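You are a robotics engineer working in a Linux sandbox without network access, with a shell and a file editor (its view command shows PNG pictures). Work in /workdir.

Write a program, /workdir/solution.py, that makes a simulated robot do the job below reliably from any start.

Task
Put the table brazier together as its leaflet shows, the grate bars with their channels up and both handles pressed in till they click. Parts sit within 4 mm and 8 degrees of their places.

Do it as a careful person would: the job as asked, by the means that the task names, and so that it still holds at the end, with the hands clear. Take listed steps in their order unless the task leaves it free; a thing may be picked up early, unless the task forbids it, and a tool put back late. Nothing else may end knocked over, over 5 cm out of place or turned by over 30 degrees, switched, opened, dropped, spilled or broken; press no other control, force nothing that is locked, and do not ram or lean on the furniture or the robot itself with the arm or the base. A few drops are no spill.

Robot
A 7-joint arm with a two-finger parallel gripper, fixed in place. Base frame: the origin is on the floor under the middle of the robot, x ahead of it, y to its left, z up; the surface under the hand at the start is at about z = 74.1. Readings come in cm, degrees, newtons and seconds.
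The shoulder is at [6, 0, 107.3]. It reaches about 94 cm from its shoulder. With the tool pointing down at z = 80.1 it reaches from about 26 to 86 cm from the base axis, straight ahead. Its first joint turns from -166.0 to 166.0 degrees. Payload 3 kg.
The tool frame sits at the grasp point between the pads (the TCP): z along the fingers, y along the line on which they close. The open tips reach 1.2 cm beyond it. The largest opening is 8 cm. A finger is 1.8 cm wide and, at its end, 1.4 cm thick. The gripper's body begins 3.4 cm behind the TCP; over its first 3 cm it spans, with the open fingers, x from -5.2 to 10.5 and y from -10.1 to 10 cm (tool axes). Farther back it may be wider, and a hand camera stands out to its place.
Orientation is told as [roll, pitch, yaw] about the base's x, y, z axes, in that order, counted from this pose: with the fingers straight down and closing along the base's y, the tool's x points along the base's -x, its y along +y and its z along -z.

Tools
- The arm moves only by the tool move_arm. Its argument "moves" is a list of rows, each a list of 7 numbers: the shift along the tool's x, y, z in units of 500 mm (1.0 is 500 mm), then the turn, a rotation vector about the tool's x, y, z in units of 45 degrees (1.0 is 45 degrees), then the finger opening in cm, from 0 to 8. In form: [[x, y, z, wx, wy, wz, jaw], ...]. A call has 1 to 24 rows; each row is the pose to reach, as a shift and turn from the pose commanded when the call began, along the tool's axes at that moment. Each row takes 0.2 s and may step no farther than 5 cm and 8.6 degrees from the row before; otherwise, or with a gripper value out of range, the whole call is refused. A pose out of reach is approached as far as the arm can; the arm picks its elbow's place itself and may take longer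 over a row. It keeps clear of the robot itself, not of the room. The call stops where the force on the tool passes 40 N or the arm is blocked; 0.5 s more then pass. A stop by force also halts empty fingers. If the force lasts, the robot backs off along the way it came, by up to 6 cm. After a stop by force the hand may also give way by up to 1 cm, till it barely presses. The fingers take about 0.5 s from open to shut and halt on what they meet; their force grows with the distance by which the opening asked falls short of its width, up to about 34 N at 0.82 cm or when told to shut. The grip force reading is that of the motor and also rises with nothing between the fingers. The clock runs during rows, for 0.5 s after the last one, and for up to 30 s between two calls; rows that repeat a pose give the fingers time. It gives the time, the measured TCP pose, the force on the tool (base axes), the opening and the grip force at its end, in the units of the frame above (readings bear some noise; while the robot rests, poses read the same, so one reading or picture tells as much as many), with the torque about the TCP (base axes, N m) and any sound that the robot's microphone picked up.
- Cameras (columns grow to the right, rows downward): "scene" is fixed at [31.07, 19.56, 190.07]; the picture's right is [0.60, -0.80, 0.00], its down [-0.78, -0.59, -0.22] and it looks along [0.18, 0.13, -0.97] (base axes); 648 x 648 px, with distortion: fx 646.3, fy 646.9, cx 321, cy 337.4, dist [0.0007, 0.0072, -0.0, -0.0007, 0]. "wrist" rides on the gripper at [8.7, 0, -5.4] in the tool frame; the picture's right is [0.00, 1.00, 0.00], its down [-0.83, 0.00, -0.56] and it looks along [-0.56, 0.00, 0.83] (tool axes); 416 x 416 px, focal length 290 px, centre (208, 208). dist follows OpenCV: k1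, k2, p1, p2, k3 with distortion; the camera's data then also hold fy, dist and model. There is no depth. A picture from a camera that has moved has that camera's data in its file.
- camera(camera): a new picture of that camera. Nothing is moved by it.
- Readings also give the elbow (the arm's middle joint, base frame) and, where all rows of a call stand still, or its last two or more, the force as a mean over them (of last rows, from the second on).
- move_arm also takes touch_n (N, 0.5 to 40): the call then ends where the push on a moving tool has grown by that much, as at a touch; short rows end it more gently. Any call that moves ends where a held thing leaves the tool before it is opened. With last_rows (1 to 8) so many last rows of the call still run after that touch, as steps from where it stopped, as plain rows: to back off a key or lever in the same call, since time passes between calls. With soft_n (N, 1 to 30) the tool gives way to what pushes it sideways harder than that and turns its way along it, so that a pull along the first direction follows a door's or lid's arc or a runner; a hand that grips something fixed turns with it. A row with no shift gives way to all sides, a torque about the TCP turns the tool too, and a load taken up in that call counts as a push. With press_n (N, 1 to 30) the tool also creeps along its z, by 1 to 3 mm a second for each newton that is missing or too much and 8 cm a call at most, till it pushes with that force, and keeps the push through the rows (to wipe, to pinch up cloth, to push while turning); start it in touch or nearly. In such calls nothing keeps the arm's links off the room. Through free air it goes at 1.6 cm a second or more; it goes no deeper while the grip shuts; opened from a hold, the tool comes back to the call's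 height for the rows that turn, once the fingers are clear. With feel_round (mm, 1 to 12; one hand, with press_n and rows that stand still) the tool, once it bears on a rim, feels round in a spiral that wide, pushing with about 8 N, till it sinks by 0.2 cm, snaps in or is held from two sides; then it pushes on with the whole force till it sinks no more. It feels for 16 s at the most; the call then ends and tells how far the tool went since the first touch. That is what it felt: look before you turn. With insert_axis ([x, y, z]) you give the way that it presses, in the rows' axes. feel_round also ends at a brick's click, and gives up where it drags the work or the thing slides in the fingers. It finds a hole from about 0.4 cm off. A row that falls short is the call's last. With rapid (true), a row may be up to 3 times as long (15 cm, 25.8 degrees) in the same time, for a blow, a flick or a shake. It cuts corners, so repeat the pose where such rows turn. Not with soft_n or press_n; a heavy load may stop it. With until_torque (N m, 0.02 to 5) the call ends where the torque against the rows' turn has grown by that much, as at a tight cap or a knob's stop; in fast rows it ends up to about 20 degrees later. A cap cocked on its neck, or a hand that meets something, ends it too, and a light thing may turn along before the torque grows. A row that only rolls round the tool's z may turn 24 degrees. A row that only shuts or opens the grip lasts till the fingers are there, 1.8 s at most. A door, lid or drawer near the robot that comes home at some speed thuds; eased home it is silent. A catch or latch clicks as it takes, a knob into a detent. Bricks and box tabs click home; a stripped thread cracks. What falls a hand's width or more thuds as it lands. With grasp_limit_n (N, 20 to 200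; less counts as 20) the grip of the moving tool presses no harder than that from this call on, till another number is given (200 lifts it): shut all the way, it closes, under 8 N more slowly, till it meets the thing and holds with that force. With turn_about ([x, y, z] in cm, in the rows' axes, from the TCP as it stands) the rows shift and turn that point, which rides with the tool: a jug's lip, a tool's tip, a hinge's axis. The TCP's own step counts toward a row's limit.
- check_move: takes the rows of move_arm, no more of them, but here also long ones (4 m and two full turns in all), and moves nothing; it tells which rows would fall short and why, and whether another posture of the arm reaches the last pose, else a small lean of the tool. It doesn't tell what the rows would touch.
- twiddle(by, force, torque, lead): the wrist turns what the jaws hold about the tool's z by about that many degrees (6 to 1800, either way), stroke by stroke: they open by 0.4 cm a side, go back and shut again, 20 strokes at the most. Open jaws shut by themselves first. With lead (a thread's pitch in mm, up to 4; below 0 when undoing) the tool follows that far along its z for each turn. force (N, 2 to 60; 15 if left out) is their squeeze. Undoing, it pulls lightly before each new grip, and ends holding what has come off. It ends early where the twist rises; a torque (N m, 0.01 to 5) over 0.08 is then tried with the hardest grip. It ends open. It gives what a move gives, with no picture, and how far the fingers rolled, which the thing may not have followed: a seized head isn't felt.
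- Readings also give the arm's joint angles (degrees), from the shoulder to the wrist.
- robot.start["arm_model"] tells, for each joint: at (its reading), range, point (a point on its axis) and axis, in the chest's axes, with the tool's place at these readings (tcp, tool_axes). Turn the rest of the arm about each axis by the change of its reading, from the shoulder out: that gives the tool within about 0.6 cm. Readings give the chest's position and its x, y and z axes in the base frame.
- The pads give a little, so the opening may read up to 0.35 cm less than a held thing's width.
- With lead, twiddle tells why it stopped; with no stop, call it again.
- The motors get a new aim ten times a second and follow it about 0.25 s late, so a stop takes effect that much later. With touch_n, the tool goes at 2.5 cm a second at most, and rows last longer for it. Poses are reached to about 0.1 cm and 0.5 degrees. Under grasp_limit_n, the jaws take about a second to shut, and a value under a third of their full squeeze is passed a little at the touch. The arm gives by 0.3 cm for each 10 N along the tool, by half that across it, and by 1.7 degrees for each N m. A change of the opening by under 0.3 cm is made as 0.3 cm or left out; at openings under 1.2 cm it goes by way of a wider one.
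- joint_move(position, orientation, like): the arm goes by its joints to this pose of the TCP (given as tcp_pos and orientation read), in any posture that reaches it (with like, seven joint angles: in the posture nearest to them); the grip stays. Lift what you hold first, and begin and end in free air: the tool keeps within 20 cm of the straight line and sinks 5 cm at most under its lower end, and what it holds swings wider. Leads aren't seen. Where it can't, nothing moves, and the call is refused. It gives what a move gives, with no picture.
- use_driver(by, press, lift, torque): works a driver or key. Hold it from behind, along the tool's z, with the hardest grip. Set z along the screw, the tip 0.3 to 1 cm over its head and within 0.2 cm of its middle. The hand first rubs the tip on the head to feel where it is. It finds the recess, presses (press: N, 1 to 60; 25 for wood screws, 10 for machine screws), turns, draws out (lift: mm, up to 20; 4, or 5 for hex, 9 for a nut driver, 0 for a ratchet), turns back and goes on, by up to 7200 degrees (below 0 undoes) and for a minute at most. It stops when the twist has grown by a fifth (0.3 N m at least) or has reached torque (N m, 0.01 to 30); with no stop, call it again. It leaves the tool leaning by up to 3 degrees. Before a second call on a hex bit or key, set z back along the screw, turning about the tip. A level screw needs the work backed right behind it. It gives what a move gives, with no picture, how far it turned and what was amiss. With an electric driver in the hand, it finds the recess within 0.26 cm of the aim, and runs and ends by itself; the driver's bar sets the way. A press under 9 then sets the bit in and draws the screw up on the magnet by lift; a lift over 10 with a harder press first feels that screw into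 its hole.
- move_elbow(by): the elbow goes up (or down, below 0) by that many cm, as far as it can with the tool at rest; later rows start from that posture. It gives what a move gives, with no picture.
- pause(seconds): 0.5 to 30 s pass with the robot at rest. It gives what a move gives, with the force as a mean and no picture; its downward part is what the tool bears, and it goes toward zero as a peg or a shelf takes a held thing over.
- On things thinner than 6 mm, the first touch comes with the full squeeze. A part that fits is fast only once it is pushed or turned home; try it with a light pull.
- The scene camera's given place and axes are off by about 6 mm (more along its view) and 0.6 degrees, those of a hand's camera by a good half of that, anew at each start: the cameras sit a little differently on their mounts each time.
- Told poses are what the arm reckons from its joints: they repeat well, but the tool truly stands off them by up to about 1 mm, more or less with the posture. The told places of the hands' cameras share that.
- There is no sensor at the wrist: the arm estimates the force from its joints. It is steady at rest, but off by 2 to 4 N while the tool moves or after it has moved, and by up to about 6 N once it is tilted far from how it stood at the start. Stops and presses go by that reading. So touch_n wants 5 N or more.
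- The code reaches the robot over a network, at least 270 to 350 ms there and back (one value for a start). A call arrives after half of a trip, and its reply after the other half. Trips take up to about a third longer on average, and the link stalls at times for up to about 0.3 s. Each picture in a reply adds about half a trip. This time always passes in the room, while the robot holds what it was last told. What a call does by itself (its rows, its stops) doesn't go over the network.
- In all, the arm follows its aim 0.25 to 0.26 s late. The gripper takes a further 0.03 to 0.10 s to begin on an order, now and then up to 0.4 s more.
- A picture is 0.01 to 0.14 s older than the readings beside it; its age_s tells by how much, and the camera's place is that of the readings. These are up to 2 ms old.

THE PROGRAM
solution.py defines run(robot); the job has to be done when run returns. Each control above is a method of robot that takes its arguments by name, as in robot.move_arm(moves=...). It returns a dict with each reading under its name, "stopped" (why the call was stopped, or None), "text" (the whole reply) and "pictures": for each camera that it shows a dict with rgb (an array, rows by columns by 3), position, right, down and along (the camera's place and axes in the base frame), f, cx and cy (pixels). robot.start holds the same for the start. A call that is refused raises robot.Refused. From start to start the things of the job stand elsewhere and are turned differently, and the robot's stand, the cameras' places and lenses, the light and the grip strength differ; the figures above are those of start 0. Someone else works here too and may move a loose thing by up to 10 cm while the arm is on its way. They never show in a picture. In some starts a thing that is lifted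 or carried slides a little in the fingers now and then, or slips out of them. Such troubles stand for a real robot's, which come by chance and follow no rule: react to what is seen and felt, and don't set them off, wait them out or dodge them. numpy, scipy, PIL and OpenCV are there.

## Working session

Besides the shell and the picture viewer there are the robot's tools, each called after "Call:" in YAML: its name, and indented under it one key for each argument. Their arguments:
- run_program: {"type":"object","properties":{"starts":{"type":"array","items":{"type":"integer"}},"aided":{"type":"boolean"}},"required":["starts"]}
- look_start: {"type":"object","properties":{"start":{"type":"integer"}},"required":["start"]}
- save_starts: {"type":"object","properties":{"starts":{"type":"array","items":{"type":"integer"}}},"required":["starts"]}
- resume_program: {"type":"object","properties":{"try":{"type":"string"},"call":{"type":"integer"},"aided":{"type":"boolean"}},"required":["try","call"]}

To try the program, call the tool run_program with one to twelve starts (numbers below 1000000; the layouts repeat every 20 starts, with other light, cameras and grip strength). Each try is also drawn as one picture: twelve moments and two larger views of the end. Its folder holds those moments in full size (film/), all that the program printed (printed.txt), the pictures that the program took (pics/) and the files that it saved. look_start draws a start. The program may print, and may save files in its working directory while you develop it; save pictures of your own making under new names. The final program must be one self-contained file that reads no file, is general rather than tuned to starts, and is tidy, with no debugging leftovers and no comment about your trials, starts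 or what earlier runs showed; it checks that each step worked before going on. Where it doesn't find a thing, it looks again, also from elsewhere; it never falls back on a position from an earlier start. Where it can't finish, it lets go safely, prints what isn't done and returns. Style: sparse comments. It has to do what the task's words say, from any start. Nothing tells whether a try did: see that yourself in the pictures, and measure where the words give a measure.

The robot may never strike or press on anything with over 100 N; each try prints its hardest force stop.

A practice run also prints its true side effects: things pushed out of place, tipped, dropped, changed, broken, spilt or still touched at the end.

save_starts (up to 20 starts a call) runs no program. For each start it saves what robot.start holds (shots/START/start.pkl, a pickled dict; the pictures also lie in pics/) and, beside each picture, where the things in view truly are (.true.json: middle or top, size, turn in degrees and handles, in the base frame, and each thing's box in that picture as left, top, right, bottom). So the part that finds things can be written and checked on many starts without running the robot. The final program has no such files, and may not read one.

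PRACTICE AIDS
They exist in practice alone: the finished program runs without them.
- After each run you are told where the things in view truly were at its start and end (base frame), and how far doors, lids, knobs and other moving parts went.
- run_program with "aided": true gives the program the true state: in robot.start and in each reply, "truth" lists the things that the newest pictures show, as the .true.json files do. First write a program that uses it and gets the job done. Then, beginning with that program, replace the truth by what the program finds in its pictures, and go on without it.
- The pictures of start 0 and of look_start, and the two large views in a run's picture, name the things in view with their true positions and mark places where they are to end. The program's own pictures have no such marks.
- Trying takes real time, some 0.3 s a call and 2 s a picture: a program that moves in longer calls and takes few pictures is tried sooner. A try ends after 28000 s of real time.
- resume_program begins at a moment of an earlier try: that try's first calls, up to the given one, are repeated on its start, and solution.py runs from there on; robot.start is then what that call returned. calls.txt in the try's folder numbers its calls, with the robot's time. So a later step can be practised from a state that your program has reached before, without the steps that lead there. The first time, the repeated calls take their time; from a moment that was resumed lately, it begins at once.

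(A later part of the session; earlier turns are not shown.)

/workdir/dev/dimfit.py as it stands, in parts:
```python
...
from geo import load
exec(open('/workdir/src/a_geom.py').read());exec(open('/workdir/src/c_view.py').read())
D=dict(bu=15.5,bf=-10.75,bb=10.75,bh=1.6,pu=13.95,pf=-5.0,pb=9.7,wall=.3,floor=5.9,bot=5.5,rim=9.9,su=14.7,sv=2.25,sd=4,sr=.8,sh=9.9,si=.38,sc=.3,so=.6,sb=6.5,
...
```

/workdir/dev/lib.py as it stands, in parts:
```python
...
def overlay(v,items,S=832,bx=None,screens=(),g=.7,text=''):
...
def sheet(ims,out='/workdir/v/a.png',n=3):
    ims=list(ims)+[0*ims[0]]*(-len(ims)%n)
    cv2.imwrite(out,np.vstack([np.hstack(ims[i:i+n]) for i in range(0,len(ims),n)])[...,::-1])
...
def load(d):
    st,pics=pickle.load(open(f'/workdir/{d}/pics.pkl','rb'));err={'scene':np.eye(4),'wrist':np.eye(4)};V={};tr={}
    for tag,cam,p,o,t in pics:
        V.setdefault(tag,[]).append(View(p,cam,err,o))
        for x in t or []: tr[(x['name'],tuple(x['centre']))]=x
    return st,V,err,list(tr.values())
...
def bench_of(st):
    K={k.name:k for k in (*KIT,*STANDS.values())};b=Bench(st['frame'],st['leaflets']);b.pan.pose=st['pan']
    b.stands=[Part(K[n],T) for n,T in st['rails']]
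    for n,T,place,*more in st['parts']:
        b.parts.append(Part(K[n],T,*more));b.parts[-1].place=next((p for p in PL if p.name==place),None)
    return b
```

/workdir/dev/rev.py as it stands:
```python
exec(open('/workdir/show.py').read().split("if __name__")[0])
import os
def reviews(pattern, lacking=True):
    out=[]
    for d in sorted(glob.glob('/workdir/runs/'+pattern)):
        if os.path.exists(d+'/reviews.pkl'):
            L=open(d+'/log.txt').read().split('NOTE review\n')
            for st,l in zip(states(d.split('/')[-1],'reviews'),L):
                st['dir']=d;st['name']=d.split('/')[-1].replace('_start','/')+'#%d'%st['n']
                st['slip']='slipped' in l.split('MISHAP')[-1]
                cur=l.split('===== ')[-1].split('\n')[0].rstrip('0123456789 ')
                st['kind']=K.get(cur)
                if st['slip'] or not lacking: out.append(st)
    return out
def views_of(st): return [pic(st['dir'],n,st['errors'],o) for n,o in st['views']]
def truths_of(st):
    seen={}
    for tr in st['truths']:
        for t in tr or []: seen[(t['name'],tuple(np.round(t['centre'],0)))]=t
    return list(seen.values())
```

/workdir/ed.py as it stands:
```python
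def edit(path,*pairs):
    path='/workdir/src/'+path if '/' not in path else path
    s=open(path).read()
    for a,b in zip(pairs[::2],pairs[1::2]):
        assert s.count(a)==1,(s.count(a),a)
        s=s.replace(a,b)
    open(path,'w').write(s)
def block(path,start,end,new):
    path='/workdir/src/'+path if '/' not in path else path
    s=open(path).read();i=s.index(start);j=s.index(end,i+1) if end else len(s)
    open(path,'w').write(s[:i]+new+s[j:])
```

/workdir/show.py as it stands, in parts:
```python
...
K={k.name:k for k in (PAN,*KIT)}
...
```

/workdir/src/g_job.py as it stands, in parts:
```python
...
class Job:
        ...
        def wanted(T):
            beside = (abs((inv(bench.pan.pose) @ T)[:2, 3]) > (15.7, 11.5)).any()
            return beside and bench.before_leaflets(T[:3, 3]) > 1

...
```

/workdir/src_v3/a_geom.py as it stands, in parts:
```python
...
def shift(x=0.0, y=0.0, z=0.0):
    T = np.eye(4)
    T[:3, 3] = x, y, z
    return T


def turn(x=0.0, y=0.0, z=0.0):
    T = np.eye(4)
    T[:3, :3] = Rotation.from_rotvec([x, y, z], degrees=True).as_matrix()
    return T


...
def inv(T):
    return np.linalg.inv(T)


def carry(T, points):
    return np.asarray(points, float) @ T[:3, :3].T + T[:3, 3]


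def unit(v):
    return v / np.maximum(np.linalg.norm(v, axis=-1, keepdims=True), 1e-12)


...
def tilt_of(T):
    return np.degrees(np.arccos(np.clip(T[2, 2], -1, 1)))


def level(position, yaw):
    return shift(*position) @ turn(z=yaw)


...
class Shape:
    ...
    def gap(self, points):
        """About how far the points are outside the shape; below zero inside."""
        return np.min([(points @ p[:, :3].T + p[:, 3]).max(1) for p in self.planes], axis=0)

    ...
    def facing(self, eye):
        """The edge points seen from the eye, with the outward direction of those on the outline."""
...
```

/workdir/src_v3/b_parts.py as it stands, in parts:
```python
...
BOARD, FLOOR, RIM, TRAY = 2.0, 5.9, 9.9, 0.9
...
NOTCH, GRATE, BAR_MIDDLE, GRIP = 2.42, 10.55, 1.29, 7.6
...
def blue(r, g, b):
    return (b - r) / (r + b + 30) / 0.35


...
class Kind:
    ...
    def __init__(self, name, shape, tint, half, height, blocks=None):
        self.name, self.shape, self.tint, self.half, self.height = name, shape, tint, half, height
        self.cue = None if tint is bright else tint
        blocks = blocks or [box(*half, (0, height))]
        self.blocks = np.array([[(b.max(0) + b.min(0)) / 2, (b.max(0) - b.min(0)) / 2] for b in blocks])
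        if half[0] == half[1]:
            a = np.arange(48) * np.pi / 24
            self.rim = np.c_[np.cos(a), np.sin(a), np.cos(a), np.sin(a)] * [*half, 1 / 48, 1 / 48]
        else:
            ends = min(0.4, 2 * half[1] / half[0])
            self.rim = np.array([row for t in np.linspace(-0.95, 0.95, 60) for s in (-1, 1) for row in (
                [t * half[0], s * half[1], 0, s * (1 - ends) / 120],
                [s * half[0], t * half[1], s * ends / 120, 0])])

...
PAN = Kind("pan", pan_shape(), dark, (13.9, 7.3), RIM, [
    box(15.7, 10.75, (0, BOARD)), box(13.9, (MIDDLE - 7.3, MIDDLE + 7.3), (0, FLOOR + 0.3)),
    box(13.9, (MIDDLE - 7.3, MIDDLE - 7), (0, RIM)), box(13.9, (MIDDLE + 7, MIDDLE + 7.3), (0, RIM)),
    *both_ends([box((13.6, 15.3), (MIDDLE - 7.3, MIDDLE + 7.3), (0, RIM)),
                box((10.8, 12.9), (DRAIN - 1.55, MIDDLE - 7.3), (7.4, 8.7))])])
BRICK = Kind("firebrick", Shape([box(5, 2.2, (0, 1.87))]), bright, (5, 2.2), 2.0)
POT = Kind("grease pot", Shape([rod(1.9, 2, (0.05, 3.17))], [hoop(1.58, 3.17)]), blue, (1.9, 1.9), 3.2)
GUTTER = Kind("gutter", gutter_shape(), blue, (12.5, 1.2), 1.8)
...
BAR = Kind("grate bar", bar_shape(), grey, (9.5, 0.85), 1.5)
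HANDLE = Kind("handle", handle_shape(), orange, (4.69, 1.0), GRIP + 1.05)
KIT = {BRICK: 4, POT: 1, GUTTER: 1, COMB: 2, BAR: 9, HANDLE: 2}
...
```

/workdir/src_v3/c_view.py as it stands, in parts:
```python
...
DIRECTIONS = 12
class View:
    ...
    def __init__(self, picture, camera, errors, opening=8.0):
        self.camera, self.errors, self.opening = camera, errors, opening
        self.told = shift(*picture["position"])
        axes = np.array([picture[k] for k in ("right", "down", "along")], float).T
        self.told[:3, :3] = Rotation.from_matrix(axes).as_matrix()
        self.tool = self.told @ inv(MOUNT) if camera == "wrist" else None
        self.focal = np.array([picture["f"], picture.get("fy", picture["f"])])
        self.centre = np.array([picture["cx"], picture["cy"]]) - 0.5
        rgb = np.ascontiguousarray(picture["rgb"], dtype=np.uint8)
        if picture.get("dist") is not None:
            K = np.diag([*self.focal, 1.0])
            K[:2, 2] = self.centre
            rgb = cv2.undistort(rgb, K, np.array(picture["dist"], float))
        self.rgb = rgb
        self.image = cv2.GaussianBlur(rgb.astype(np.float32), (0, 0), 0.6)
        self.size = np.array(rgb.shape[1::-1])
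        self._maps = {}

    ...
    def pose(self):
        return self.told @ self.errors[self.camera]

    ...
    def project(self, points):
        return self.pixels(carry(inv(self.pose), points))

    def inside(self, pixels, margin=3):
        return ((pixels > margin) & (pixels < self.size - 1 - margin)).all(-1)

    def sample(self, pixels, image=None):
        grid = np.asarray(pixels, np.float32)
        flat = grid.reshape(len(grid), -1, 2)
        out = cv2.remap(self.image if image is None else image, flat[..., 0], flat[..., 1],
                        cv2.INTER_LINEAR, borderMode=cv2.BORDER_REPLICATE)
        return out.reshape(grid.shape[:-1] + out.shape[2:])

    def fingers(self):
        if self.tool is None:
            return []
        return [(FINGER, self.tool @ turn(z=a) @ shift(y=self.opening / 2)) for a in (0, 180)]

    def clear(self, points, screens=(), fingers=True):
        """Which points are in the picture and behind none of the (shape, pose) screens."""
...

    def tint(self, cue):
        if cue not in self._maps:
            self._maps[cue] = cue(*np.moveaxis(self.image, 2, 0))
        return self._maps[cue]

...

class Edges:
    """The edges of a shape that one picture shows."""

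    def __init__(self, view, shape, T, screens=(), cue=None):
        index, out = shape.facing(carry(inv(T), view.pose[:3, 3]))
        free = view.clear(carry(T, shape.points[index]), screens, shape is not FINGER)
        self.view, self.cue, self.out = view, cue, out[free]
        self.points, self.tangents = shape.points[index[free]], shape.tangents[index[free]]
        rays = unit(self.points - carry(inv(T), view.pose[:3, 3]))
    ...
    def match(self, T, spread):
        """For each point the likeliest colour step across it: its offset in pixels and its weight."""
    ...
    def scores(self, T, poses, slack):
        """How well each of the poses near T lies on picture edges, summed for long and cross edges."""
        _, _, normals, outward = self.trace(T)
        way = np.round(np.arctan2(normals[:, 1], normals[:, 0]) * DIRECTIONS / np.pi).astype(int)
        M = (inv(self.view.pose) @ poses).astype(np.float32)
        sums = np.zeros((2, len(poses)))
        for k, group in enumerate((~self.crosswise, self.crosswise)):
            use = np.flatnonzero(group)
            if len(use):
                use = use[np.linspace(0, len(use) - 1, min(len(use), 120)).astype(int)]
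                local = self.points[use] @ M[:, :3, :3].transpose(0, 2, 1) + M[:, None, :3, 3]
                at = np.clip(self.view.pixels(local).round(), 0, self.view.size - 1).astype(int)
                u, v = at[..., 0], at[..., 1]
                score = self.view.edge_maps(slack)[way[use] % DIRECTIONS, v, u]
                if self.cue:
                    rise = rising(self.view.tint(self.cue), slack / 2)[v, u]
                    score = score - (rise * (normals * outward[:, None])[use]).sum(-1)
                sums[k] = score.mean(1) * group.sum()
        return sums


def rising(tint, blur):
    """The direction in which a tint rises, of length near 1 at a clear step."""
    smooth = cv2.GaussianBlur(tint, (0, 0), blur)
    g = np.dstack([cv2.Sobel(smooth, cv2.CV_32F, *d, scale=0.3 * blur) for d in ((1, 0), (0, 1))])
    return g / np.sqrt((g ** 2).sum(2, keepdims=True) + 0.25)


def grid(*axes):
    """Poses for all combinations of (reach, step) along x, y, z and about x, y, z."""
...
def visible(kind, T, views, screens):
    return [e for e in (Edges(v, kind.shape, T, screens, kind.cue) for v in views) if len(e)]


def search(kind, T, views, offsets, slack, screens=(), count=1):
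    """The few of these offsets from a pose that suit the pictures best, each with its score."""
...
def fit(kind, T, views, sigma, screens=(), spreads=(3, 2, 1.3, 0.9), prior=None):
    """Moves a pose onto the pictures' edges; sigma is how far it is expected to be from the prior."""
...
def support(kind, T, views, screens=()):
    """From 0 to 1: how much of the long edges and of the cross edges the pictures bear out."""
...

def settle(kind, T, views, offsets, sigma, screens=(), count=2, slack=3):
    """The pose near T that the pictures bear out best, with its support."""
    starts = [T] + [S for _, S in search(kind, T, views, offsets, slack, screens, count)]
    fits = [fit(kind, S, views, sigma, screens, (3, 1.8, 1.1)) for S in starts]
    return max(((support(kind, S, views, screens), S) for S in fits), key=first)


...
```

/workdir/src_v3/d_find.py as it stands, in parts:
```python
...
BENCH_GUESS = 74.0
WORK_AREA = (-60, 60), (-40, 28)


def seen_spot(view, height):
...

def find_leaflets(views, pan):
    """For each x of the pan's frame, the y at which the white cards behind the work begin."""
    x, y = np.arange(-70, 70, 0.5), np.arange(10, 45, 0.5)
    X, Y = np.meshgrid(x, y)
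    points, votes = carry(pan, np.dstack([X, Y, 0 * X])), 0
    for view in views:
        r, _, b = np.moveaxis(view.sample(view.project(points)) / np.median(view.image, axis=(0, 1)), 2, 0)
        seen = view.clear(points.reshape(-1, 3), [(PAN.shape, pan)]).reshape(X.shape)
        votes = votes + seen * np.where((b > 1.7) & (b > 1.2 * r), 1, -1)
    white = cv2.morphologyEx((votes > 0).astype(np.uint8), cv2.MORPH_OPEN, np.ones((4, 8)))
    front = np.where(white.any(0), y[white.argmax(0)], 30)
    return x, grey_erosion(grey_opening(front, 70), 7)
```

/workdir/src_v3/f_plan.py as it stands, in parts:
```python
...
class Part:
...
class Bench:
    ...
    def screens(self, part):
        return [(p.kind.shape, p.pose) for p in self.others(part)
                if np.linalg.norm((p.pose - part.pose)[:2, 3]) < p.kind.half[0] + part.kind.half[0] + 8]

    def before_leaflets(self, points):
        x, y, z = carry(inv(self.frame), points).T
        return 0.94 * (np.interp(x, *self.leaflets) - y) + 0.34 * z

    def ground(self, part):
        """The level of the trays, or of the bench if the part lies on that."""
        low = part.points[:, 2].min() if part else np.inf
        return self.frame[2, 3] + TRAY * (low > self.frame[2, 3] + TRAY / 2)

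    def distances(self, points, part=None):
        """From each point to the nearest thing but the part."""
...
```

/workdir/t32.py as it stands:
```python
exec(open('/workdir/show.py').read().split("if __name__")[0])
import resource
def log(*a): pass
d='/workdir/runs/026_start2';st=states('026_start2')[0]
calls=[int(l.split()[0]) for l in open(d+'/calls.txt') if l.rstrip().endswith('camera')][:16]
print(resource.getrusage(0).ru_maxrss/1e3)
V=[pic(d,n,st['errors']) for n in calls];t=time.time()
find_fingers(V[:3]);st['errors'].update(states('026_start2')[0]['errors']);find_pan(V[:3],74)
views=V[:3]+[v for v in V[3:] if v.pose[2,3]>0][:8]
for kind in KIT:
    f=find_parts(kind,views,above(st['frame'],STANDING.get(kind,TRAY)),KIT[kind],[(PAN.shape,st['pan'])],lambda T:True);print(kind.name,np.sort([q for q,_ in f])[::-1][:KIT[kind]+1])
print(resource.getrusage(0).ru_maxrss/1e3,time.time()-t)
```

View /workdir/v/a.png

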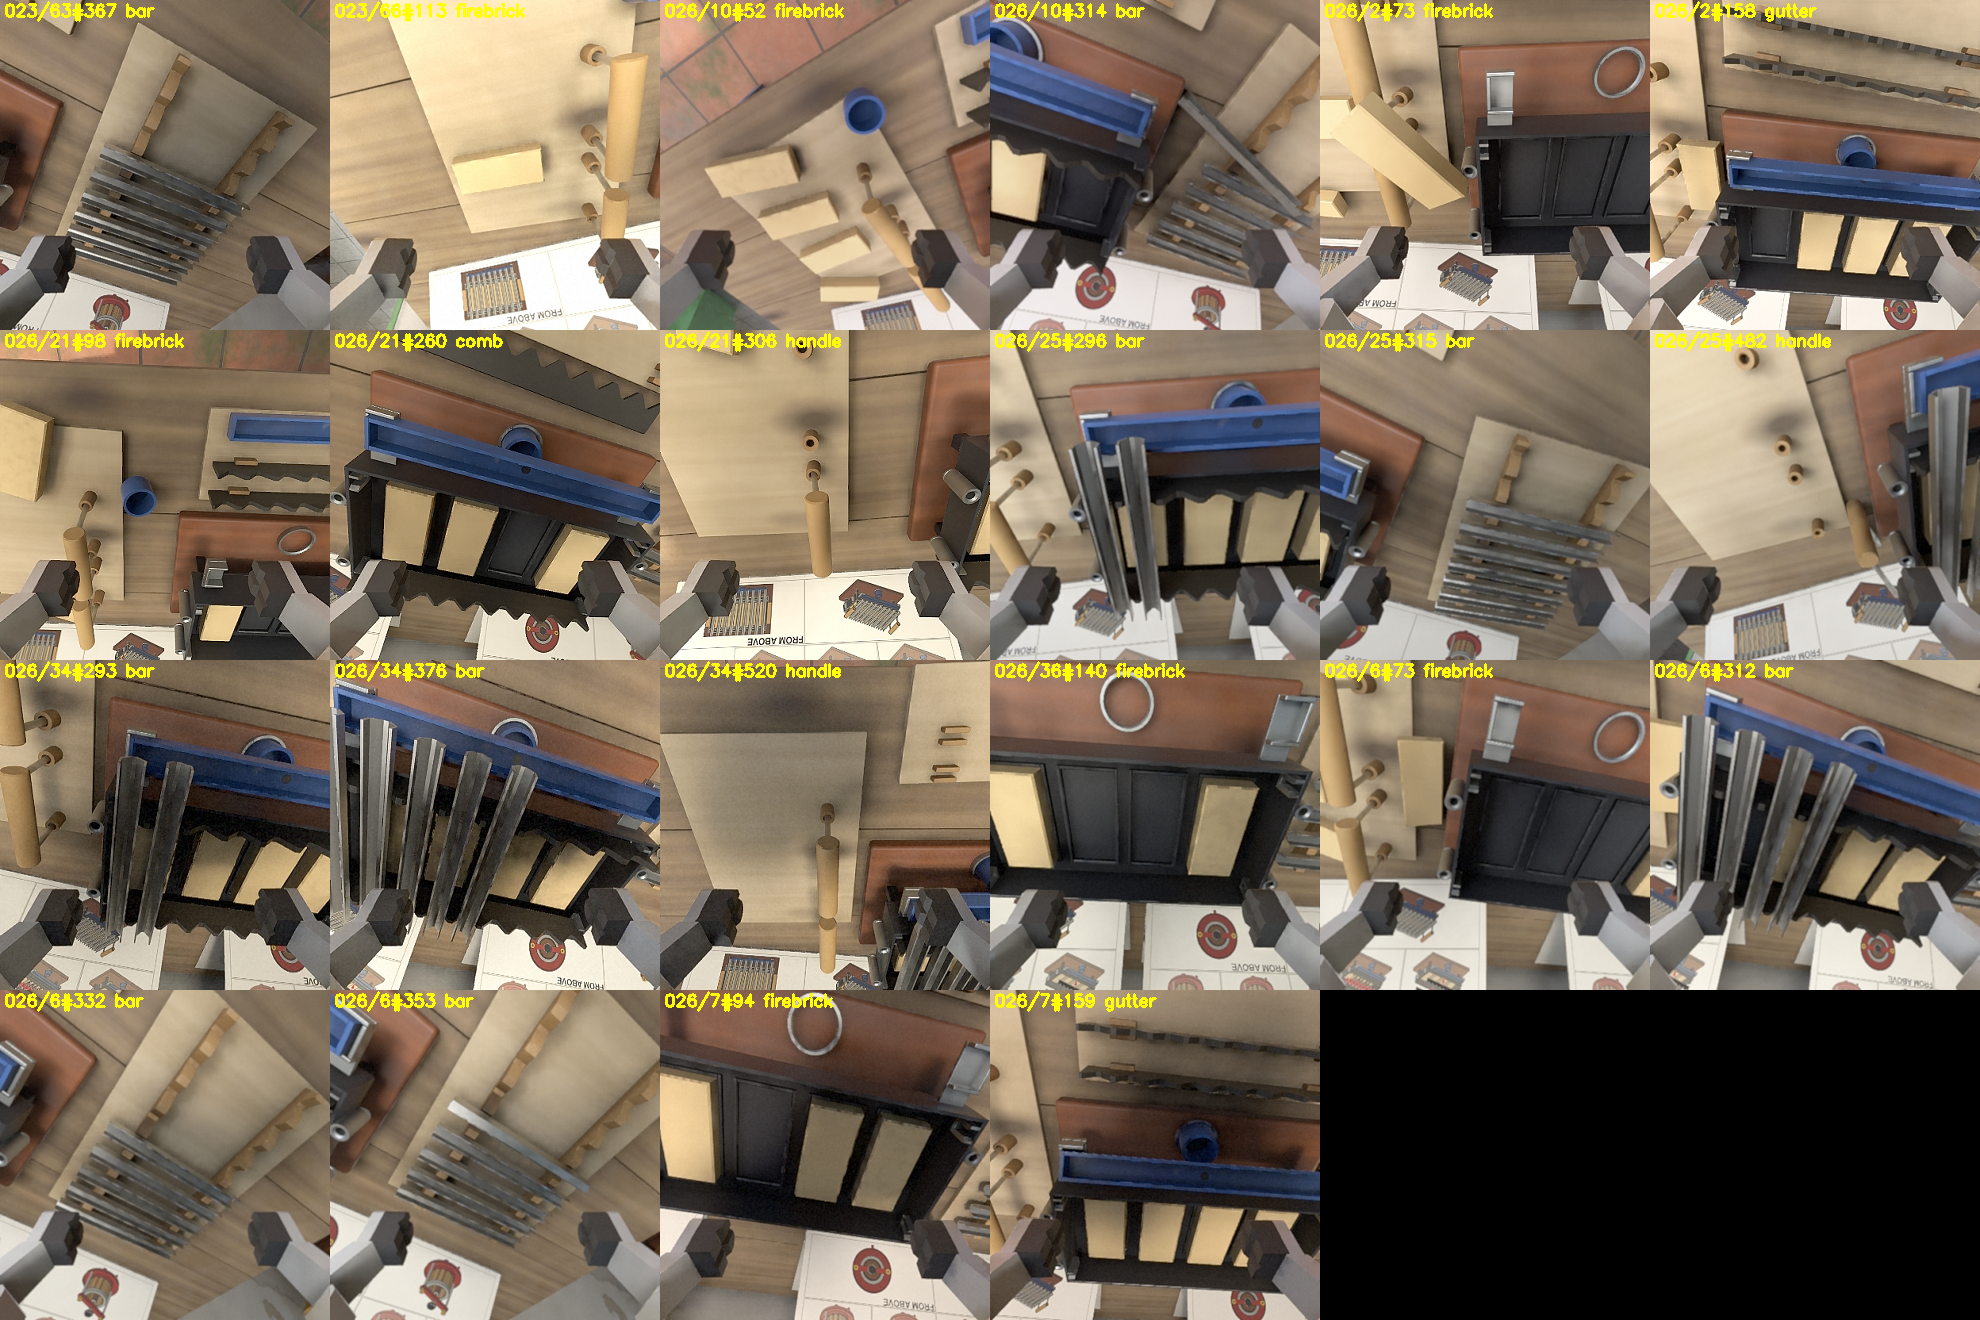

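```bash
cd /workdir && python3 - <<'E'
from ed import *
block('c_view.py','    def tint(self, cue):','class Edges:','''    def tint_rise(self, cue, slack):
        if self._rise[0] != (cue, slack):
            self._rise = (cue, slack), rising(cue(*np.moveaxis(self.image, 2, 0)), slack / 2)
        return self._rise[1]

    def edge_maps(self, slack):
        """For each direction, how much of an edge lies within `slack` pixels, in hundredths."""
        if slack not in self._maps:
            gx, gy = (cv2.Sobel(self.image, cv2.CV_32F, *d, scale=1 / 8) for d in ((1, 0), (0, 1)))
            light = cv2.GaussianBlur(self.image.mean(2), (0, 0), 2) + 40
            xx, xy, yy = ((a * b).sum(2) / light ** 2 for a, b in ((gx, gx), (gx, gy), (gy, gy)))
            maps = []
            for a in np.arange(DIRECTIONS) * np.pi / DIRECTIONS:
                c, s = float(np.cos(a)), float(np.sin(a))
                power = c * c * xx + 2 * c * s * xy + s * s * yy
                m = power / (power + 0.05 ** 2) * (power / (xx + yy + 1e-9)) ** 6
                m = cv2.dilate(m, np.ones((2 * int(slack / 2) + 1,) * 2, np.uint8))
                m = cv2.GaussianBlur(m, (0, 0), slack / 2)
                maps.append(np.rint(100 * m - 50 * cv2.blur(m, (21, 21))).astype(np.int8))
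            self._maps[slack] = np.array(maps)
        return self._maps[slack]


''')
edit('c_view.py','self._maps = {}','self._maps, self._rise = {}, (None, None)',
'''[way[use] % DIRECTIONS, v, u]''','''[way[use] % DIRECTIONS, v, u] / 100''',
'rising(self.view.tint(self.cue), slack / 2)[v, u]','self.view.tint_rise(self.cue, slack)[v, u]',
'''    def inside(self''','''    def rays(self, pixels):
        flat = (pixels - self.centre) / self.focal
        return unit(np.concatenate([flat, np.ones_like(flat[..., :1])], -1) @ self.pose[:3, :3].T)

    def inside(self''')
edit('d_find.py','def find_leaflets','''def fresh_segments(view, screens):
    """The straight edges in a picture that no known thing accounts for, as the rays to their ends."""
    known = np.zeros(view.size[::-1], np.uint8)
    for shape, T in screens + view.fingers():
        edges = Edges(view, shape, T, screens)
        if len(edges):
            strokes = view.project(carry(T, edges.points[:, None] + [[-0.3], [0.3]] * edges.tangents[:, None]))
            cv2.polylines(known, strokes.round().astype(np.int32), False, 1, 3)
    found = [cv2.createLineSegmentDetector().detect(np.uint8(127 * np.log(view.rgb[..., c] / 40 + 1)))[0]
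             for c in (0, 2)]
    ends = np.vstack([np.zeros((1, 2, 2))] + [f.reshape(-1, 2, 2) for f in found if f is not None])
    taken = view.sample(np.linspace(ends[:, 0], ends[:, 1], 12, axis=1), known).mean(1)
    return view.rays(ends[(np.linalg.norm(ends[:, 1] - ends[:, 0], axis=1) > 20) & (taken < 0.7)])


def meeting_lines(a, rays_a, b, rays_b):
    """The stretches in space on which segments of two pictures agree."""
    eye, other = a.pose[:3, 3], b.pose[:3, 3]
    plane_a, plane_b = (unit(np.cross(rays[:, 0], rays[:, 1])) for rays in (rays_a, rays_b))
    i, j = np.nonzero(abs(plane_a @ plane_b.T) < 0.985)
    ends, others = (origin + rays * ((plane @ (point - origin))[:, None, None] / (rays @ plane[..., None] + 1e-9))
                    for origin, rays, point, plane in ((eye, rays_a[i], other, plane_b[j]),
                                                       (other, rays_b[j], eye, plane_a[i])))
    along = unit(ends[:, 1:] - ends[:, :1])
    s, t = (np.sort(((e - ends[:, :1]) * along).sum(2)) for e in (ends, others))
    shared = np.c_[np.maximum(s, t)[:, 0], np.minimum(s, t)[:, 1]]
    return (ends[:, :1] + shared[..., None] * along)[shared[:, 1] - shared[:, 0] > 2]


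def fresh_lines(kind, views, screens, wanted, count):
    """The clearest straight edges in space that might belong to a part of this kind."""
    segments = [(view, fresh_segments(view, screens)) for view in views]
    lines = np.vstack([meeting_lines(*a, *b) for a, b in itertools.combinations(segments, 2)])
    length = np.linalg.norm(lines[:, 1] - lines[:, 0], axis=1)
    keep = (length < 2 * kind.half[0] + 1) & wanted(lines)
    points = np.linspace(lines[keep, 0], lines[keep, 1], 8, axis=1)
    score = np.zeros(len(points))
    for view in views:
        pixels = view.project(points)
        du, dv = (pixels[:, -1] - pixels[:, 0]).T
        way = np.round(np.arctan2(du, -dv) * DIRECTIONS / np.pi).astype(int) % DIRECTIONS
        u, v = np.clip(pixels.round(), 0, view.size - 1).astype(int).T
        seen = view.clear(points.reshape(-1, 3), screens).reshape(-1, 8).T
        score += (seen * (view.edge_maps(2)[way, v, u] / 100 - 0.25)).mean(0) * np.sqrt(length[keep])
    while count and score.max(initial=0) > 0:
        a, b = points[score.argmax(), [0, -1]]
        score[np.linalg.norm(np.cross(points - a, unit(b - a)), axis=2).max(1) < 0.6] = 0
        count -= 1
        yield a, b


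def poses_on_line(kind, a, b):
    """Poses, each with offsets to try, that lay one of a part's long edges on a line."""
    rails = []
    for point in kind.shape.points[abs(kind.shape.tangents[:, 0]) > 0.999] * [0, 1, 1]:
        if all(np.linalg.norm(point - other) > 0.45 for other in rails):
            rails.append(point)
    x, y, z = unit(b - a)
    frame = level((a + b) / 2, np.degrees(np.arctan2(y, x))) @ turn(y=-np.degrees(np.arcsin(z)))
    slides = grid((max(0, kind.half[0] - np.linalg.norm(b - a) / 2) + 0.3, 0.3))
    offsets = np.vstack([slides @ shift(*kind.middle - rail) for rail in rails])
    return [(frame @ turn(x=roll) @ shift(*-kind.middle), offsets)
            for roll in np.linspace(0, 180 if kind is BRICK else 360, 20, endpoint=False)]


def poses_on_blobs(views, screens, wanted):
    """Poses for the pot, each with offsets to try, where blue patches of two pictures meet."""
    sights, centres = [], []
    for view in views:
        _, _, stats, middles = cv2.connectedComponentsWithStats(np.uint8(blue(*np.moveaxis(view.image, 2, 0)) > 0.5))
        sights += [(view.pose[:3, 3], ray) for ray in view.rays(middles[1:][stats[1:, 4] > 120])]
    for (a, u), (b, v) in itertools.combinations(sights, 2):
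        if u @ v < 0.98 and (a != b).any():
            s, t = np.linalg.lstsq(np.c_[u, -v], b - a, rcond=None)[0]
            ends = np.array([a + s * u, b + t * v])
            if np.linalg.norm(ends[0] - ends[1]) < 1.2 and wanted(ends[None])[0]:
                centres.append(ends.mean(0))
    centres = np.reshape([c for c in centres if all(s.gap(carry(inv(T), [c]))[0] > 1 for s, T in screens)], (-1, 3))
    near = np.linalg.norm(centres[:, None] - centres, axis=2) < 1.2
    lies = [np.eye(4), turn(y=180)] + [turn(z=yaw) @ turn(y=a) for a in (45, 90, 135) for yaw in range(0, 360, 30)]
    for _ in range(3):
        if near.any():
            group = near[near.sum(1).argmax()].copy()
            near[group] = near[:, group] = False
            yield from ((shift(*centres[group].mean(0)) @ lie @ shift(*-POT.middle), grid(*[(0.9, 0.3)] * 3))
                        for lie in lies)


def roll_into_place(kind, T, views, screens):
    """The pose near T, rolled any way about the part's length, that the pictures bear out best."""
    step = {BAR: 30, GUTTER: 90, HANDLE: 10}.get(kind, 360)
    offsets = grid((0.8, 0.2), (0.45, 0.15), (0.3, 0.15))
    tries = [settle(kind.plain(), T @ shift(*kind.middle) @ turn(x=roll) @ shift(*-kind.middle), views, offsets,
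                    ANY_POSE, screens, int(roll == 0)) for roll in range(0, 360, step)]
    return max(tries, key=first)


def find_anywhere(kind, views, screens, wanted):
    """Poses in which a part of this kind may have come to lie, each with its support."""
    plain, guesses = kind.plain(), []
    if kind is POT:
        groups = [poses_on_blobs(views, screens, wanted)]
    else:
        groups = [poses_on_line(kind, *line) for line in fresh_lines(kind, views, screens, wanted, 10)]
    for group in groups:
        found = [search(plain, T, nearest(views, T), offsets, 3, screens)[0] for T, offsets in group]
        guesses += sorted(found, key=first)[-(6 if kind is POT else 2):]
    fits = [fit(plain, T, nearest(views, T), ANY_POSE, screens, (4, 2.5, 1.3)) for _, T in sorted(guesses, key=first)[-10:]]
    return sorted(((support(plain, T, nearest(views, T), screens), T) for T in fits), key=first, reverse=True)


def nearest(views, T):
    """The few closest pictures that have a pose in sight."""
    return sorted((v for v in views if v.inside(v.project(T[:3, 3]), -20)),
                  key=lambda v: np.linalg.norm((v.pose - T)[:3, 3]))[:5]


def find_leaflets''','''WORK_AREA = (-60, 60), (-40, 28)
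''','''WORK_AREA = (-60, 60), (-40, 28)
ANY_POSE = 1, 1, 1, 15, 5, 5
''')
edit('b_parts.py','''        blocks = blocks or [box''','''        self.middle = np.array([0, 0, GRIP if tint is orange else height / 2])
        blocks = blocks or [box''')
edit('f_plan.py','''    def ground(self, part):''','''    def may_be_part(self, lines):
        """Which lines are over the bench, and not in its plane or that of the trays."""
        x, y, z = carry(inv(self.frame), lines).T
        flat = (z.max(0) < 0.25) | (abs(z - TRAY).max(0) < 0.2)
        return ((abs(x) < 65) & (y > -36) & (z > -0.3) & (z < 20) & (self.before_leaflets(lines) > 0.8)).all(0) & ~flat

    def ground(self, part):''')
E
cat > t34.py <<'E'
exec(open('/workdir/dev/rev.py').read())
from multiprocessing import Pool
cv2.setNumThreads(1)
R=[r for r in reviews(sys.argv[1]) if not sys.argv[2:] or any(a in r['name']+r['kind'].name for a in sys.argv[2:])]
def one(i):
    st=R[i];b=bench_of(st);V=views_of(st);kind=st['kind'];t=time.time()
    sc=[(p.kind.shape,p.pose) for p in b.others(None)]
    F=find_anywhere(kind,V,sc,b.may_be_part)
    tr=[t for t in truths_of(st) if kind.name.split()[-1] in t['name']]
    s=''
    for q,T in F[:5]:
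        c=carry(T,[0,0,kind.height/2]);x=min(tr,key=lambda t:np.linalg.norm(c-t['centre'])) if tr else None
        s+=' | %.2f t%d'%(q,tilt_of(T))+(' e%.1f/%d'%(np.linalg.norm(c-x['centre']),x['tilt']) if x else '')
    print(st['name'],kind.name[-5:],'%.0fs'%(time.time()-t),s,flush=True)
    return overlay(V[1],[(kind.shape,F[0][1])] if F else [],300,text=st['name'])
with Pool(2) as p: ims=p.map(one,range(len(R)),1)
sheet(ims,n=min(6,len(ims)))
E
export OMP_NUM_THREADS=1 OPENBLAS_NUM_THREADS=1; python3 t32.py | tail -1; python3 t34.py '02[36]*'
```

```text
295.784 36.65699100494385
023/66#113 brick 7s  | 0.79 t0 e0.1/0 | 0.79 t0 e0.1/0 | 0.79 t0 e0.1/0 | 0.78 t179 e0.2/0 | 0.78 t179 e0.2/0
023/63#367 e bar 14s  | 0.83 t0 e0.1/0 | 0.83 t0 e0.1/0 | 0.83 t0 e0.1/0 | 0.82 t1 e0.1/0 | 0.82 t1 e0.1/0
026/10#52 brick 7s  | 0.82 t0 e0.1/0 | 0.82 t0 e0.1/0 | 0.82 t0 e0.1/0 | 0.82 t0 e0.1/0 | 0.82 t0 e0.1/0
026/2#73 brick 8s  | 0.80 t164 e0.2/16 | 0.80 t15 e0.0/16 | 0.80 t15 e0.0/16 | 0.80 t164 e0.2/16 | 0.71 t13 e19.5/16
026/10#314 e bar 12s  | 0.76 t64 e0.1/64 | 0.76 t64 e0.1/64 | 0.76 t64 e0.1/64 | 0.69 t89 e0.3/64 | 0.62 t127 e0.1/64
026/2#158 utter 12s  | 0.91 t179 e0.0/0 | 0.90 t0 e0.0/0 | 0.90 t0 e0.0/0 | 0.90 t0 e0.0/0 | 0.89 t179 e0.1/0
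026/21#98 brick 8s  | 0.85 t0 e0.1/180 | 0.85 t179 e0.1/180 | 0.59 t177 e3.9/180 | 0.57 t19 e14.8/0 | 0.57 t4 e4.0/180
026/21#306 andle 9s  | 0.73 t0 | 0.65 t56 | 0.63 t32 | 0.62 t92 | 0.61 t71
026/21#260 comb 10s  | 0.87 t95 e0.1/90 | 0.87 t94 e0.1/90 | 0.87 t94 e0.1/90 | 0.87 t91 e0.1/90 | 0.86 t87 e0.1/90
026/25#296 e bar 13s  | 0.78 t0 e0.1/0 | 0.78 t0 e0.1/0 | 0.78 t0 e0.1/0 | 0.78 t0 e0.1/0 | 0.78 t0 e0.1/0
026/25#315 e bar 13s  | 0.70 t0 e0.0/0 | 0.69 t0 e0.0/0 | 0.69 t1 e0.1/0 | 0.63 t107 e26.6/0 | 0.61 t10 e0.3/0
026/25#482 andle 9s  | 0.76 t90 | 0.76 t89 | 0.68 t90 | 0.67 t90 | 0.67 t90
026/34#293 e bar 13s  | 0.85 t0 e0.1/0 | 0.85 t0 e0.1/0 | 0.85 t0 e0.1/0 | 0.74 t45 e23.9/0 | 0.68 t54 e0.2/0
026/34#376 e bar 12s  | 0.86 t0 e0.1/0 | 0.73 t126 e0.5/0 | 0.73 t67 e1.2/0 | 0.72 t70 e1.0/0 | 0.71 t107 e1.6/0
026/34#520 andle 9s  | 0.79 t0 | 0.76 t2 | 0.70 t35 | 0.69 t35 | 0.64 t84
026/36#140 brick 5s  | 0.69 t131 e11.2/0 | 0.66 t144 e10.2/0 | 0.61 t116 e20.4/0 | 0.61 t88 e21.1/0 | 0.61 t88 e21.1/0
026/6#73 brick 7s  | 0.77 t164 e0.2/163 | 0.77 t15 e0.0/163 | 0.77 t164 e0.2/163 | 0.77 t15 e0.0/163 | 0.56 t164 e4.0/163
026/6#312 e bar 12s  | 0.77 t0 e0.1/0 | 0.77 t0 e0.1/0 | 0.77 t0 e0.1/0 | 0.76 t0 e0.1/0 | 0.67 t127 e0.5/0
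026/6#332 e bar 13s  | 0.72 t1 e0.1/0 | 0.71 t113 e20.2/0 | 0.69 t1 e0.2/0 | 0.65 t133 e0.1/0 | 0.65 t103 e20.0/0
026/7#94 brick 6s  | 0.86 t0 e0.2/0 | 0.86 t179 e0.3/0 | 0.86 t0 e0.2/0 | 0.83 t0 e0.1/0 | 0.83 t179 e0.2/0
026/6#353 e bar 13s  | 0.76 t64 e0.1/62 | 0.76 t64 e0.1/62 | 0.68 t2 e0.2/0 | 0.62 t100 e0.5/62 | 0.61 t151 e1.6/62
026/7#159 utter 10s  | 0.87 t148 e0.1/33 | 0.87 t148 e0.1/33 | 0.84 t32 e0.1/33 | 0.84 t32 e0.1/33 | 0.84 t31 e0.1/33
```

```bash
cd /workdir && cat > t35.py <<'E'
exec(open('/workdir/dev/rev.py').read())
from multiprocessing import Pool
cv2.setNumThreads(1)
R=reviews('02[36]*')
def one(i):
    st=R[i];b=bench_of(st);V=views_of(st);kind=st['kind']
    sc=[(p.kind.shape,p.pose) for p in b.others(None)]
    F=find_anywhere(kind,V,sc,b.may_be_part);out=[(i,kind.name,True,[T for _,T in F],None)]
    true=F[0][1] if '36#140' not in st['name'] else shift(z=-100)
    for k in {kind,list(KIT)[i%6],list(KIT)[(i+3)%6]}:
        out.append((i,k.name,False,[T for _,T in find_anywhere(k,V,sc+[(kind.shape,true)],b.may_be_part)],true))
    return out
with Pool(2) as p: pickle.dump(sum(p.map(one,range(len(R)),1),[]),open('dev/cands.pkl','wb'))
E
cat > t36.py <<'E'
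exec(open('/workdir/dev/rev.py').read())
R=reviews('02[36]*');C=pickle.load(open('dev/cands.pkl','rb'));O={}
def feats(kind,T,V,sc):
    V=nearest(V,T);E=visible(kind.plain(),T,V,sc)
    if not E: return -9,0,0,0
    w=np.concatenate([e.match(T,1.3)[3] for e in E]);cross=np.concatenate([e.crosswise for e in E])
    share=np.where(cross,min(4.0,(~cross).sum()/max(cross.sum(),1)),1.0)
    ev=((w-.55)*share).sum()/share.mean()/len(kind.shape.points)
    P=kind.shape.points;P=P[abs(P[:,2]-kind.middle[2])<2];P=carry(T,kind.middle+.6*(P-kind.middle))
    c=np.vstack([v.sample(v.project(P))[:,0][v.clear(P,sc)] for v in V])
    if not len(c): return -9,0,0,0
    return ev,support(kind.plain(),T,V,sc),support(kind,T,V,sc),np.percentile(kind.tint(*c.T),25)
for i,k,pos,Ts,true in C:
    st=R[i];b=bench_of(st);V=views_of(st);sc=[(p.kind.shape,p.pose) for p in b.others(None)]+([] if pos else [(st['kind'].shape,true)])
    if Ts:
        f=max((*feats(K[k],T,V,sc),tilt_of(T)) for T in Ts);O.setdefault((k,pos),[]).append(f)
for k in sorted(O): print(k,' | '.join('%.2f %.2f %.2f %.1f t%d'%f for f in sorted(O[k],reverse=not k[1])[:9 if k[1] else 5]))
E
export OMP_NUM_THREADS=1 OPENBLAS_NUM_THREADS=1; python3 t35.py; python3 t36.py
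```

```text
Traceback (most recent call last):
  File "/workdir/t36.py", line 16, in <module>
    f=max((*feats(K[k],T,V,sc),tilt_of(T)) for T in Ts);O.setdefault((k,pos),[]).append(f)
  File "/workdir/t36.py", line 16, in <genexpr>
    f=max((*feats(K[k],T,V,sc),tilt_of(T)) for T in Ts);O.setdefault((k,pos),[]).append(f)
            ~~~~~^^^^^^^^^^^^^
  File "/workdir/t36.py", line 12, in feats
    return ev,support(kind.plain(),T,V,sc),support(kind,T,V,sc),np.percentile(kind.tint(*c.T),25)
                                                                              ~~~~~~~~~^^^^^^
TypeError: grey() takes 3 positional arguments but 1000 were given
```

```bash
cd /workdir && sed -i 's/v.sample(v.project(P))\[:,0\]/v.sample(v.project(P))/' t36.py && python3 t36.py
```

```text
('comb', False) 0.73 0.86 0.78 -11.0 t84 | 0.30 0.75 0.63 -11.0 t110 | 0.20 0.78 0.59 -10.9 t37 | 0.11 0.63 0.39 -9.7 t149 | 0.10 0.59 0.19 -11.1 t110
('comb', True) 0.79 0.87 0.79 -10.5 t91
('firebrick', False) 0.93 0.83 0.83 21.1 t0 | 0.75 0.87 0.87 20.9 t2 | 0.34 0.71 0.71 20.3 t13 | 0.32 0.74 0.74 20.0 t1 | 0.31 0.74 0.74 22.5 t13
('firebrick', True) 0.07 0.61 0.61 22.8 t116 | 0.60 0.77 0.77 22.9 t164 | 0.82 0.80 0.80 24.1 t164 | 0.85 0.79 0.79 25.0 t0 | 0.85 0.85 0.85 24.0 t0 | 0.89 0.82 0.82 24.1 t0 | 0.93 0.83 0.83 21.1 t0
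('grate bar', False) 0.37 0.70 0.53 -0.3 t0 | 0.25 0.73 0.50 -0.5 t67 | 0.24 0.71 0.37 -1.4 t141 | 0.23 0.77 0.65 -0.5 t60 | 0.15 0.65 0.22 -1.5 t112
('grate bar', True) 0.40 0.70 0.53 -0.3 t0 | 0.43 0.76 0.62 -0.5 t64 | 0.43 0.76 0.61 -0.6 t64 | 0.45 0.72 0.55 -0.3 t1 | 0.57 0.77 0.58 -0.3 t0 | 0.58 0.78 0.58 -0.2 t0 | 0.78 0.85 0.60 -0.5 t0 | 0.78 0.82 0.62 -0.3 t1 | 0.79 0.86 0.59 -0.7 t0
('grease pot', False) -0.00 0.54 0.32 -0.5 t92 | -0.03 0.42 0.36 0.3 t173
('gutter', False) 0.19 0.65 0.47 -0.3 t111 | 0.15 0.65 0.35 -0.5 t104 | 0.13 0.61 0.45 0.8 t55 | 0.12 0.68 0.39 -0.7 t117 | 0.09 0.61 0.44 -0.5 t90
('gutter', True) 0.90 0.84 0.68 0.8 t32 | 1.10 0.90 0.70 0.8 t0
('handle', False) 0.02 0.63 0.42 1.2 t71 | 0.02 0.65 0.48 0.6 t56 | 0.01 0.67 0.42 0.0 t74 | 0.01 0.64 0.29 0.3 t55 | 0.01 0.72 0.53 0.9 t109
('handle', True) 0.09 0.73 0.62 2.3 t0 | 0.12 0.79 0.67 1.9 t0 | 0.12 0.76 0.47 1.9 t90/workdir/t36.py:8: RuntimeWarning: invalid value encountered in scalar divide
  ev=((w-.55)*share).sum()/share.mean()/len(kind.shape.points)
```

```bash
cd /workdir && python3 - <<'E'
from ed import *
edit('c_view.py','def settle(','''def exposure(kind, T, views, screens):
    """How much of a part the pictures show, counted in whole views of it."""
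    return sum(map(len, visible(kind, T, views, screens))) / len(kind.shape.facing(np.array([9, 12, 30]))[0])


def evidence(kind, T, views, screens):
    """Above zero where the pictures speak for a pose, and the more so the more they show of it."""
    return (support(kind.plain(), T, views, screens) - 0.55) * exposure(kind, T, views, screens)


def settle(''')
edit('f_plan.py','''    def ground(self, part):''','''    def can_lie(self, part):
        """Whether a part in this pose neither floats nor runs through something."""
        points, base = part.points, self.frame[2, 3]
        spine = carry(part.pose, part.kind.middle + np.linspace(-0.9, 0.9, 30)[:, None] * [part.kind.half[0], 0, 0])
        cuts = PAN.shape.gap(carry(inv(self.pan.pose), spine)).min() < 0 or any(
            (abs(carry(inv(p.pose), spine) - p.kind.middle) < (*p.kind.half, min(1, p.kind.height / 2))).all(1).any()
            for p in self.parts if p is not part)
        return not cuts and points[:, 2].min() > base - 0.5 and self.distances(points, part).min() < 0.8

    def ground(self, part):''')
E
cat > t36.py <<'E'
exec(open('/workdir/dev/rev.py').read())
R=reviews('02[36]*');C=pickle.load(open('dev/cands.pkl','rb'));O={};ims=[]
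for i,k,pos,Ts,true in C:
    st=R[i];b=bench_of(st);V=views_of(st);kind=K[k]
    if not pos: b.parts.append(Part(st['kind'],true))
    sc=[(p.kind.shape,p.pose) for p in b.others(None)]
    Ts=[T for T in Ts if b.can_lie(Part(kind,T))]
    if Ts:
        e,T=max(((evidence(kind,T,nearest(V,T),sc),T) for T in Ts),key=first);O.setdefault((k,pos),[]).append((e,support(kind.plain(),T,nearest(V,T),sc),support(kind,T,nearest(V,T),sc),tilt_of(T)))
        if not pos and e>.35: ims.append(overlay(max(V,key=lambda v:len(Edges(v,kind.shape,T,sc))),[(kind.shape,T)],300,screens=sc,text='%s %.2f'%(k,e)))
    elif pos: print('lost',st['name'])
for k in sorted(O): print(k,' | '.join('%.2f %.2f %.2f t%d'%f for f in sorted(O[k],reverse=not k[1])[:9 if k[1] else 5]))
sheet(ims,n=5)
E
python3 t36.py
```

```text
('comb', False) 0.25 0.78 0.59 t37 | 0.15 0.68 0.49 t132 | 0.11 0.59 0.34 t18 | 0.03 0.58 0.53 t44 | 0.02 0.68 0.40 t169
('comb', True) 1.01 0.87 0.79 t91
('firebrick', False) 1.22 0.83 0.83 t0 | 0.99 0.87 0.87 t2 | 0.18 0.61 0.61 t154 | 0.12 0.66 0.66 t144 | 0.03 0.57 0.57 t153
('firebrick', True) 0.12 0.66 0.66 t144 | 0.78 0.77 0.77 t164 | 1.08 0.80 0.80 t164 | 1.12 0.79 0.79 t0 | 1.12 0.85 0.85 t0 | 1.17 0.82 0.82 t0 | 1.22 0.83 0.83 t0
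('grate bar', False) 0.62 0.70 0.53 t0 | 0.42 0.73 0.50 t67 | 0.38 0.77 0.65 t60 | 0.26 0.74 0.32 t45 | 0.23 0.65 0.26 t72
('grate bar', True) 0.67 0.70 0.53 t0 | 0.71 0.76 0.62 t64 | 0.72 0.76 0.61 t64 | 0.75 0.72 0.55 t1 | 0.96 0.77 0.58 t0 | 0.97 0.78 0.58 t0 | 1.30 0.85 0.60 t0 | 1.31 0.82 0.62 t1 | 1.33 0.86 0.59 t0
('grease pot', False) -0.13 0.42 0.36 t173
('gutter', False) 0.21 0.67 0.54 t160 | 0.13 0.61 0.30 t107 | 0.12 0.61 0.44 t90 | 0.11 0.64 0.38 t93 | 0.03 0.56 0.40 t72
('gutter', True) 1.24 0.84 0.68 t32 | 1.51 0.90 0.70 t0
('handle', False) 0.13 0.62 0.34 t92 | 0.08 0.67 0.42 t74 | 0.03 0.60 0.47 t133 | -0.02 0.53 0.29 t115 | -0.04 0.53 0.35 t52
('handle', True) 0.79 0.73 0.62 t0 | 1.05 0.79 0.67 t0 | 1.08 0.76 0.47 t90
```

View /workdir/v/a.png

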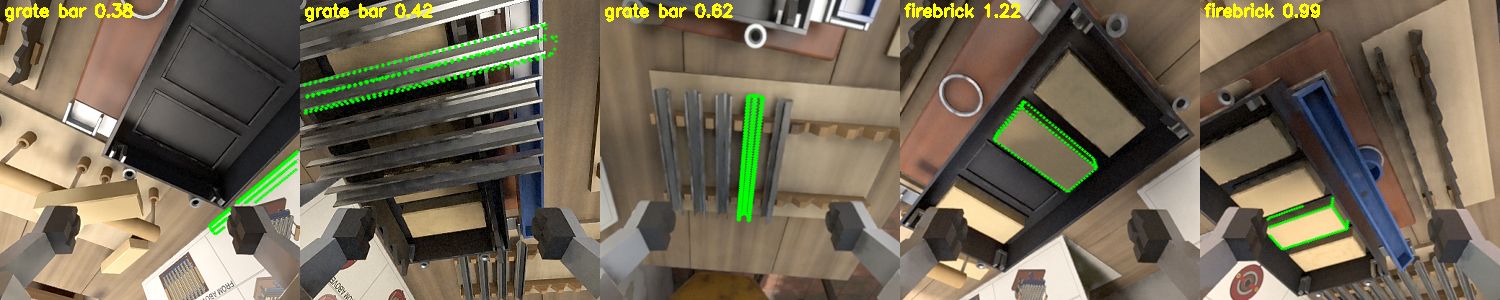

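```bash
cd /workdir && cat > t37.py <<'E'
exec(open('/workdir/dev/rev.py').read())
from multiprocessing import Pool
cv2.setNumThreads(1)
R=reviews('02[36]*',False)
def one(i):
    st=R[i];b=bench_of(st);V=views_of(st);out=[]
    for p in b.parts:
        sc=b.screens(p);k=p.kind
        x=exposure(k,p.pose,V,sc)
        if x<1.2: continue
        c=carry(p.pose,[0,0,k.height/2]);tr=[t for t in truths_of(st) if k.name.split()[-1] in t['name']]
        t=min(tr,key=lambda t:np.linalg.norm(c-t['centre'])) if tr else None
        e=np.linalg.norm(c-t['centre']) if t else 0
        T=fit(k.plain(),p.pose,V,ANY_POSE,sc,(2,1.3));q=support(k.plain(),T,V,sc);d=abs(carry(T,k.shape.corners)-carry(p.pose,k.shape.corners)).max()
        bad=t is not None and(.3<e<3 or (e<3 and 5<t['tilt']<175))
        if k is BAR:
            q2,T2=roll_into_place(k,T,V,sc)
            if bad or tilt_of(T2)>8: print(st['name'],'bad' if bad else 'ok','x%.1f q%.2f -> %.2f t%d true %d e%.1f'%(x,q,q2,tilt_of(T2),t['tilt'],e))
        out.append((k.name,bool(p.place),bool(bad),q,d))
    return out
with Pool(2) as p: O=sum(p.map(one,range(len(R)),1),[])
for key in sorted({o[:3] for o in O}):
    a=np.array([o[3:] for o in O if o[:3]==key]);print(key,len(a),np.percentile(a[:,0],[0,10,50,100]),np.percentile(a[:,1],[50,90,100]))
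E
export OMP_NUM_THREADS=1 OPENBLAS_NUM_THREADS=1; time python3 t37.py
```

```text
026/10#333 bad x3.7 q0.76 -> 0.76 t1 true 0 e0.4
026/10#314 bad x2.4 q0.74 -> 0.74 t0 true 0 e0.4
026/10#412 bad x3.8 q0.76 -> 0.76 t0 true 0 e0.4
026/7#94 ok x1.5 q0.84 -> 0.85 t96 true 0 e0.1
026/7#159 ok x1.2 q0.82 -> 0.83 t80 true 0 e0.2
('comb', False, False) 16 [0.74 0.77 0.82 0.9 ] [0.08 0.16 0.19]
('comb', True, False) 11 [0.66 0.67 0.73 0.87] [0.08 0.1  0.11]
('firebrick', False, False) 6 [0.67 0.72 0.79 0.87] [0.12 0.15 0.16]
('firebrick', False, True) 2 [0.26 0.27 0.29 0.31] [0.33 0.4  0.41]
('firebrick', True, False) 36 [0.58 0.68 0.86 0.96] [0.1  0.21 0.39]
('grate bar', False, False) 40 [0.67 0.7  0.73 0.9 ] [0.13 0.28 0.83]
('grate bar', False, True) 3 [0.74 0.74 0.76 0.76] [0.31 0.33 0.33]
('grate bar', True, False) 10 [0.78 0.78 0.83 0.9 ] [0.09 0.13 0.25]
('grease pot', False, False) 6 [0.11 0.47 0.84 0.88] [0.12 0.27 0.32]
('grease pot', True, False) 10 [0.41 0.48 0.65 0.78] [0.14 0.2  0.21]
('gutter', False, False) 1 [0.92 0.92 0.92 0.92] [0.11 0.11 0.11]
('gutter', True, False) 6 [0.73 0.74 0.81 0.89] [0.07 0.11 0.11]
('handle', False, False) 24 [0.22 0.3  0.61 0.77] [0.21 0.34 0.95]
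real	1m7.263s
user	2m10.975s
sys	0m0.179s
```

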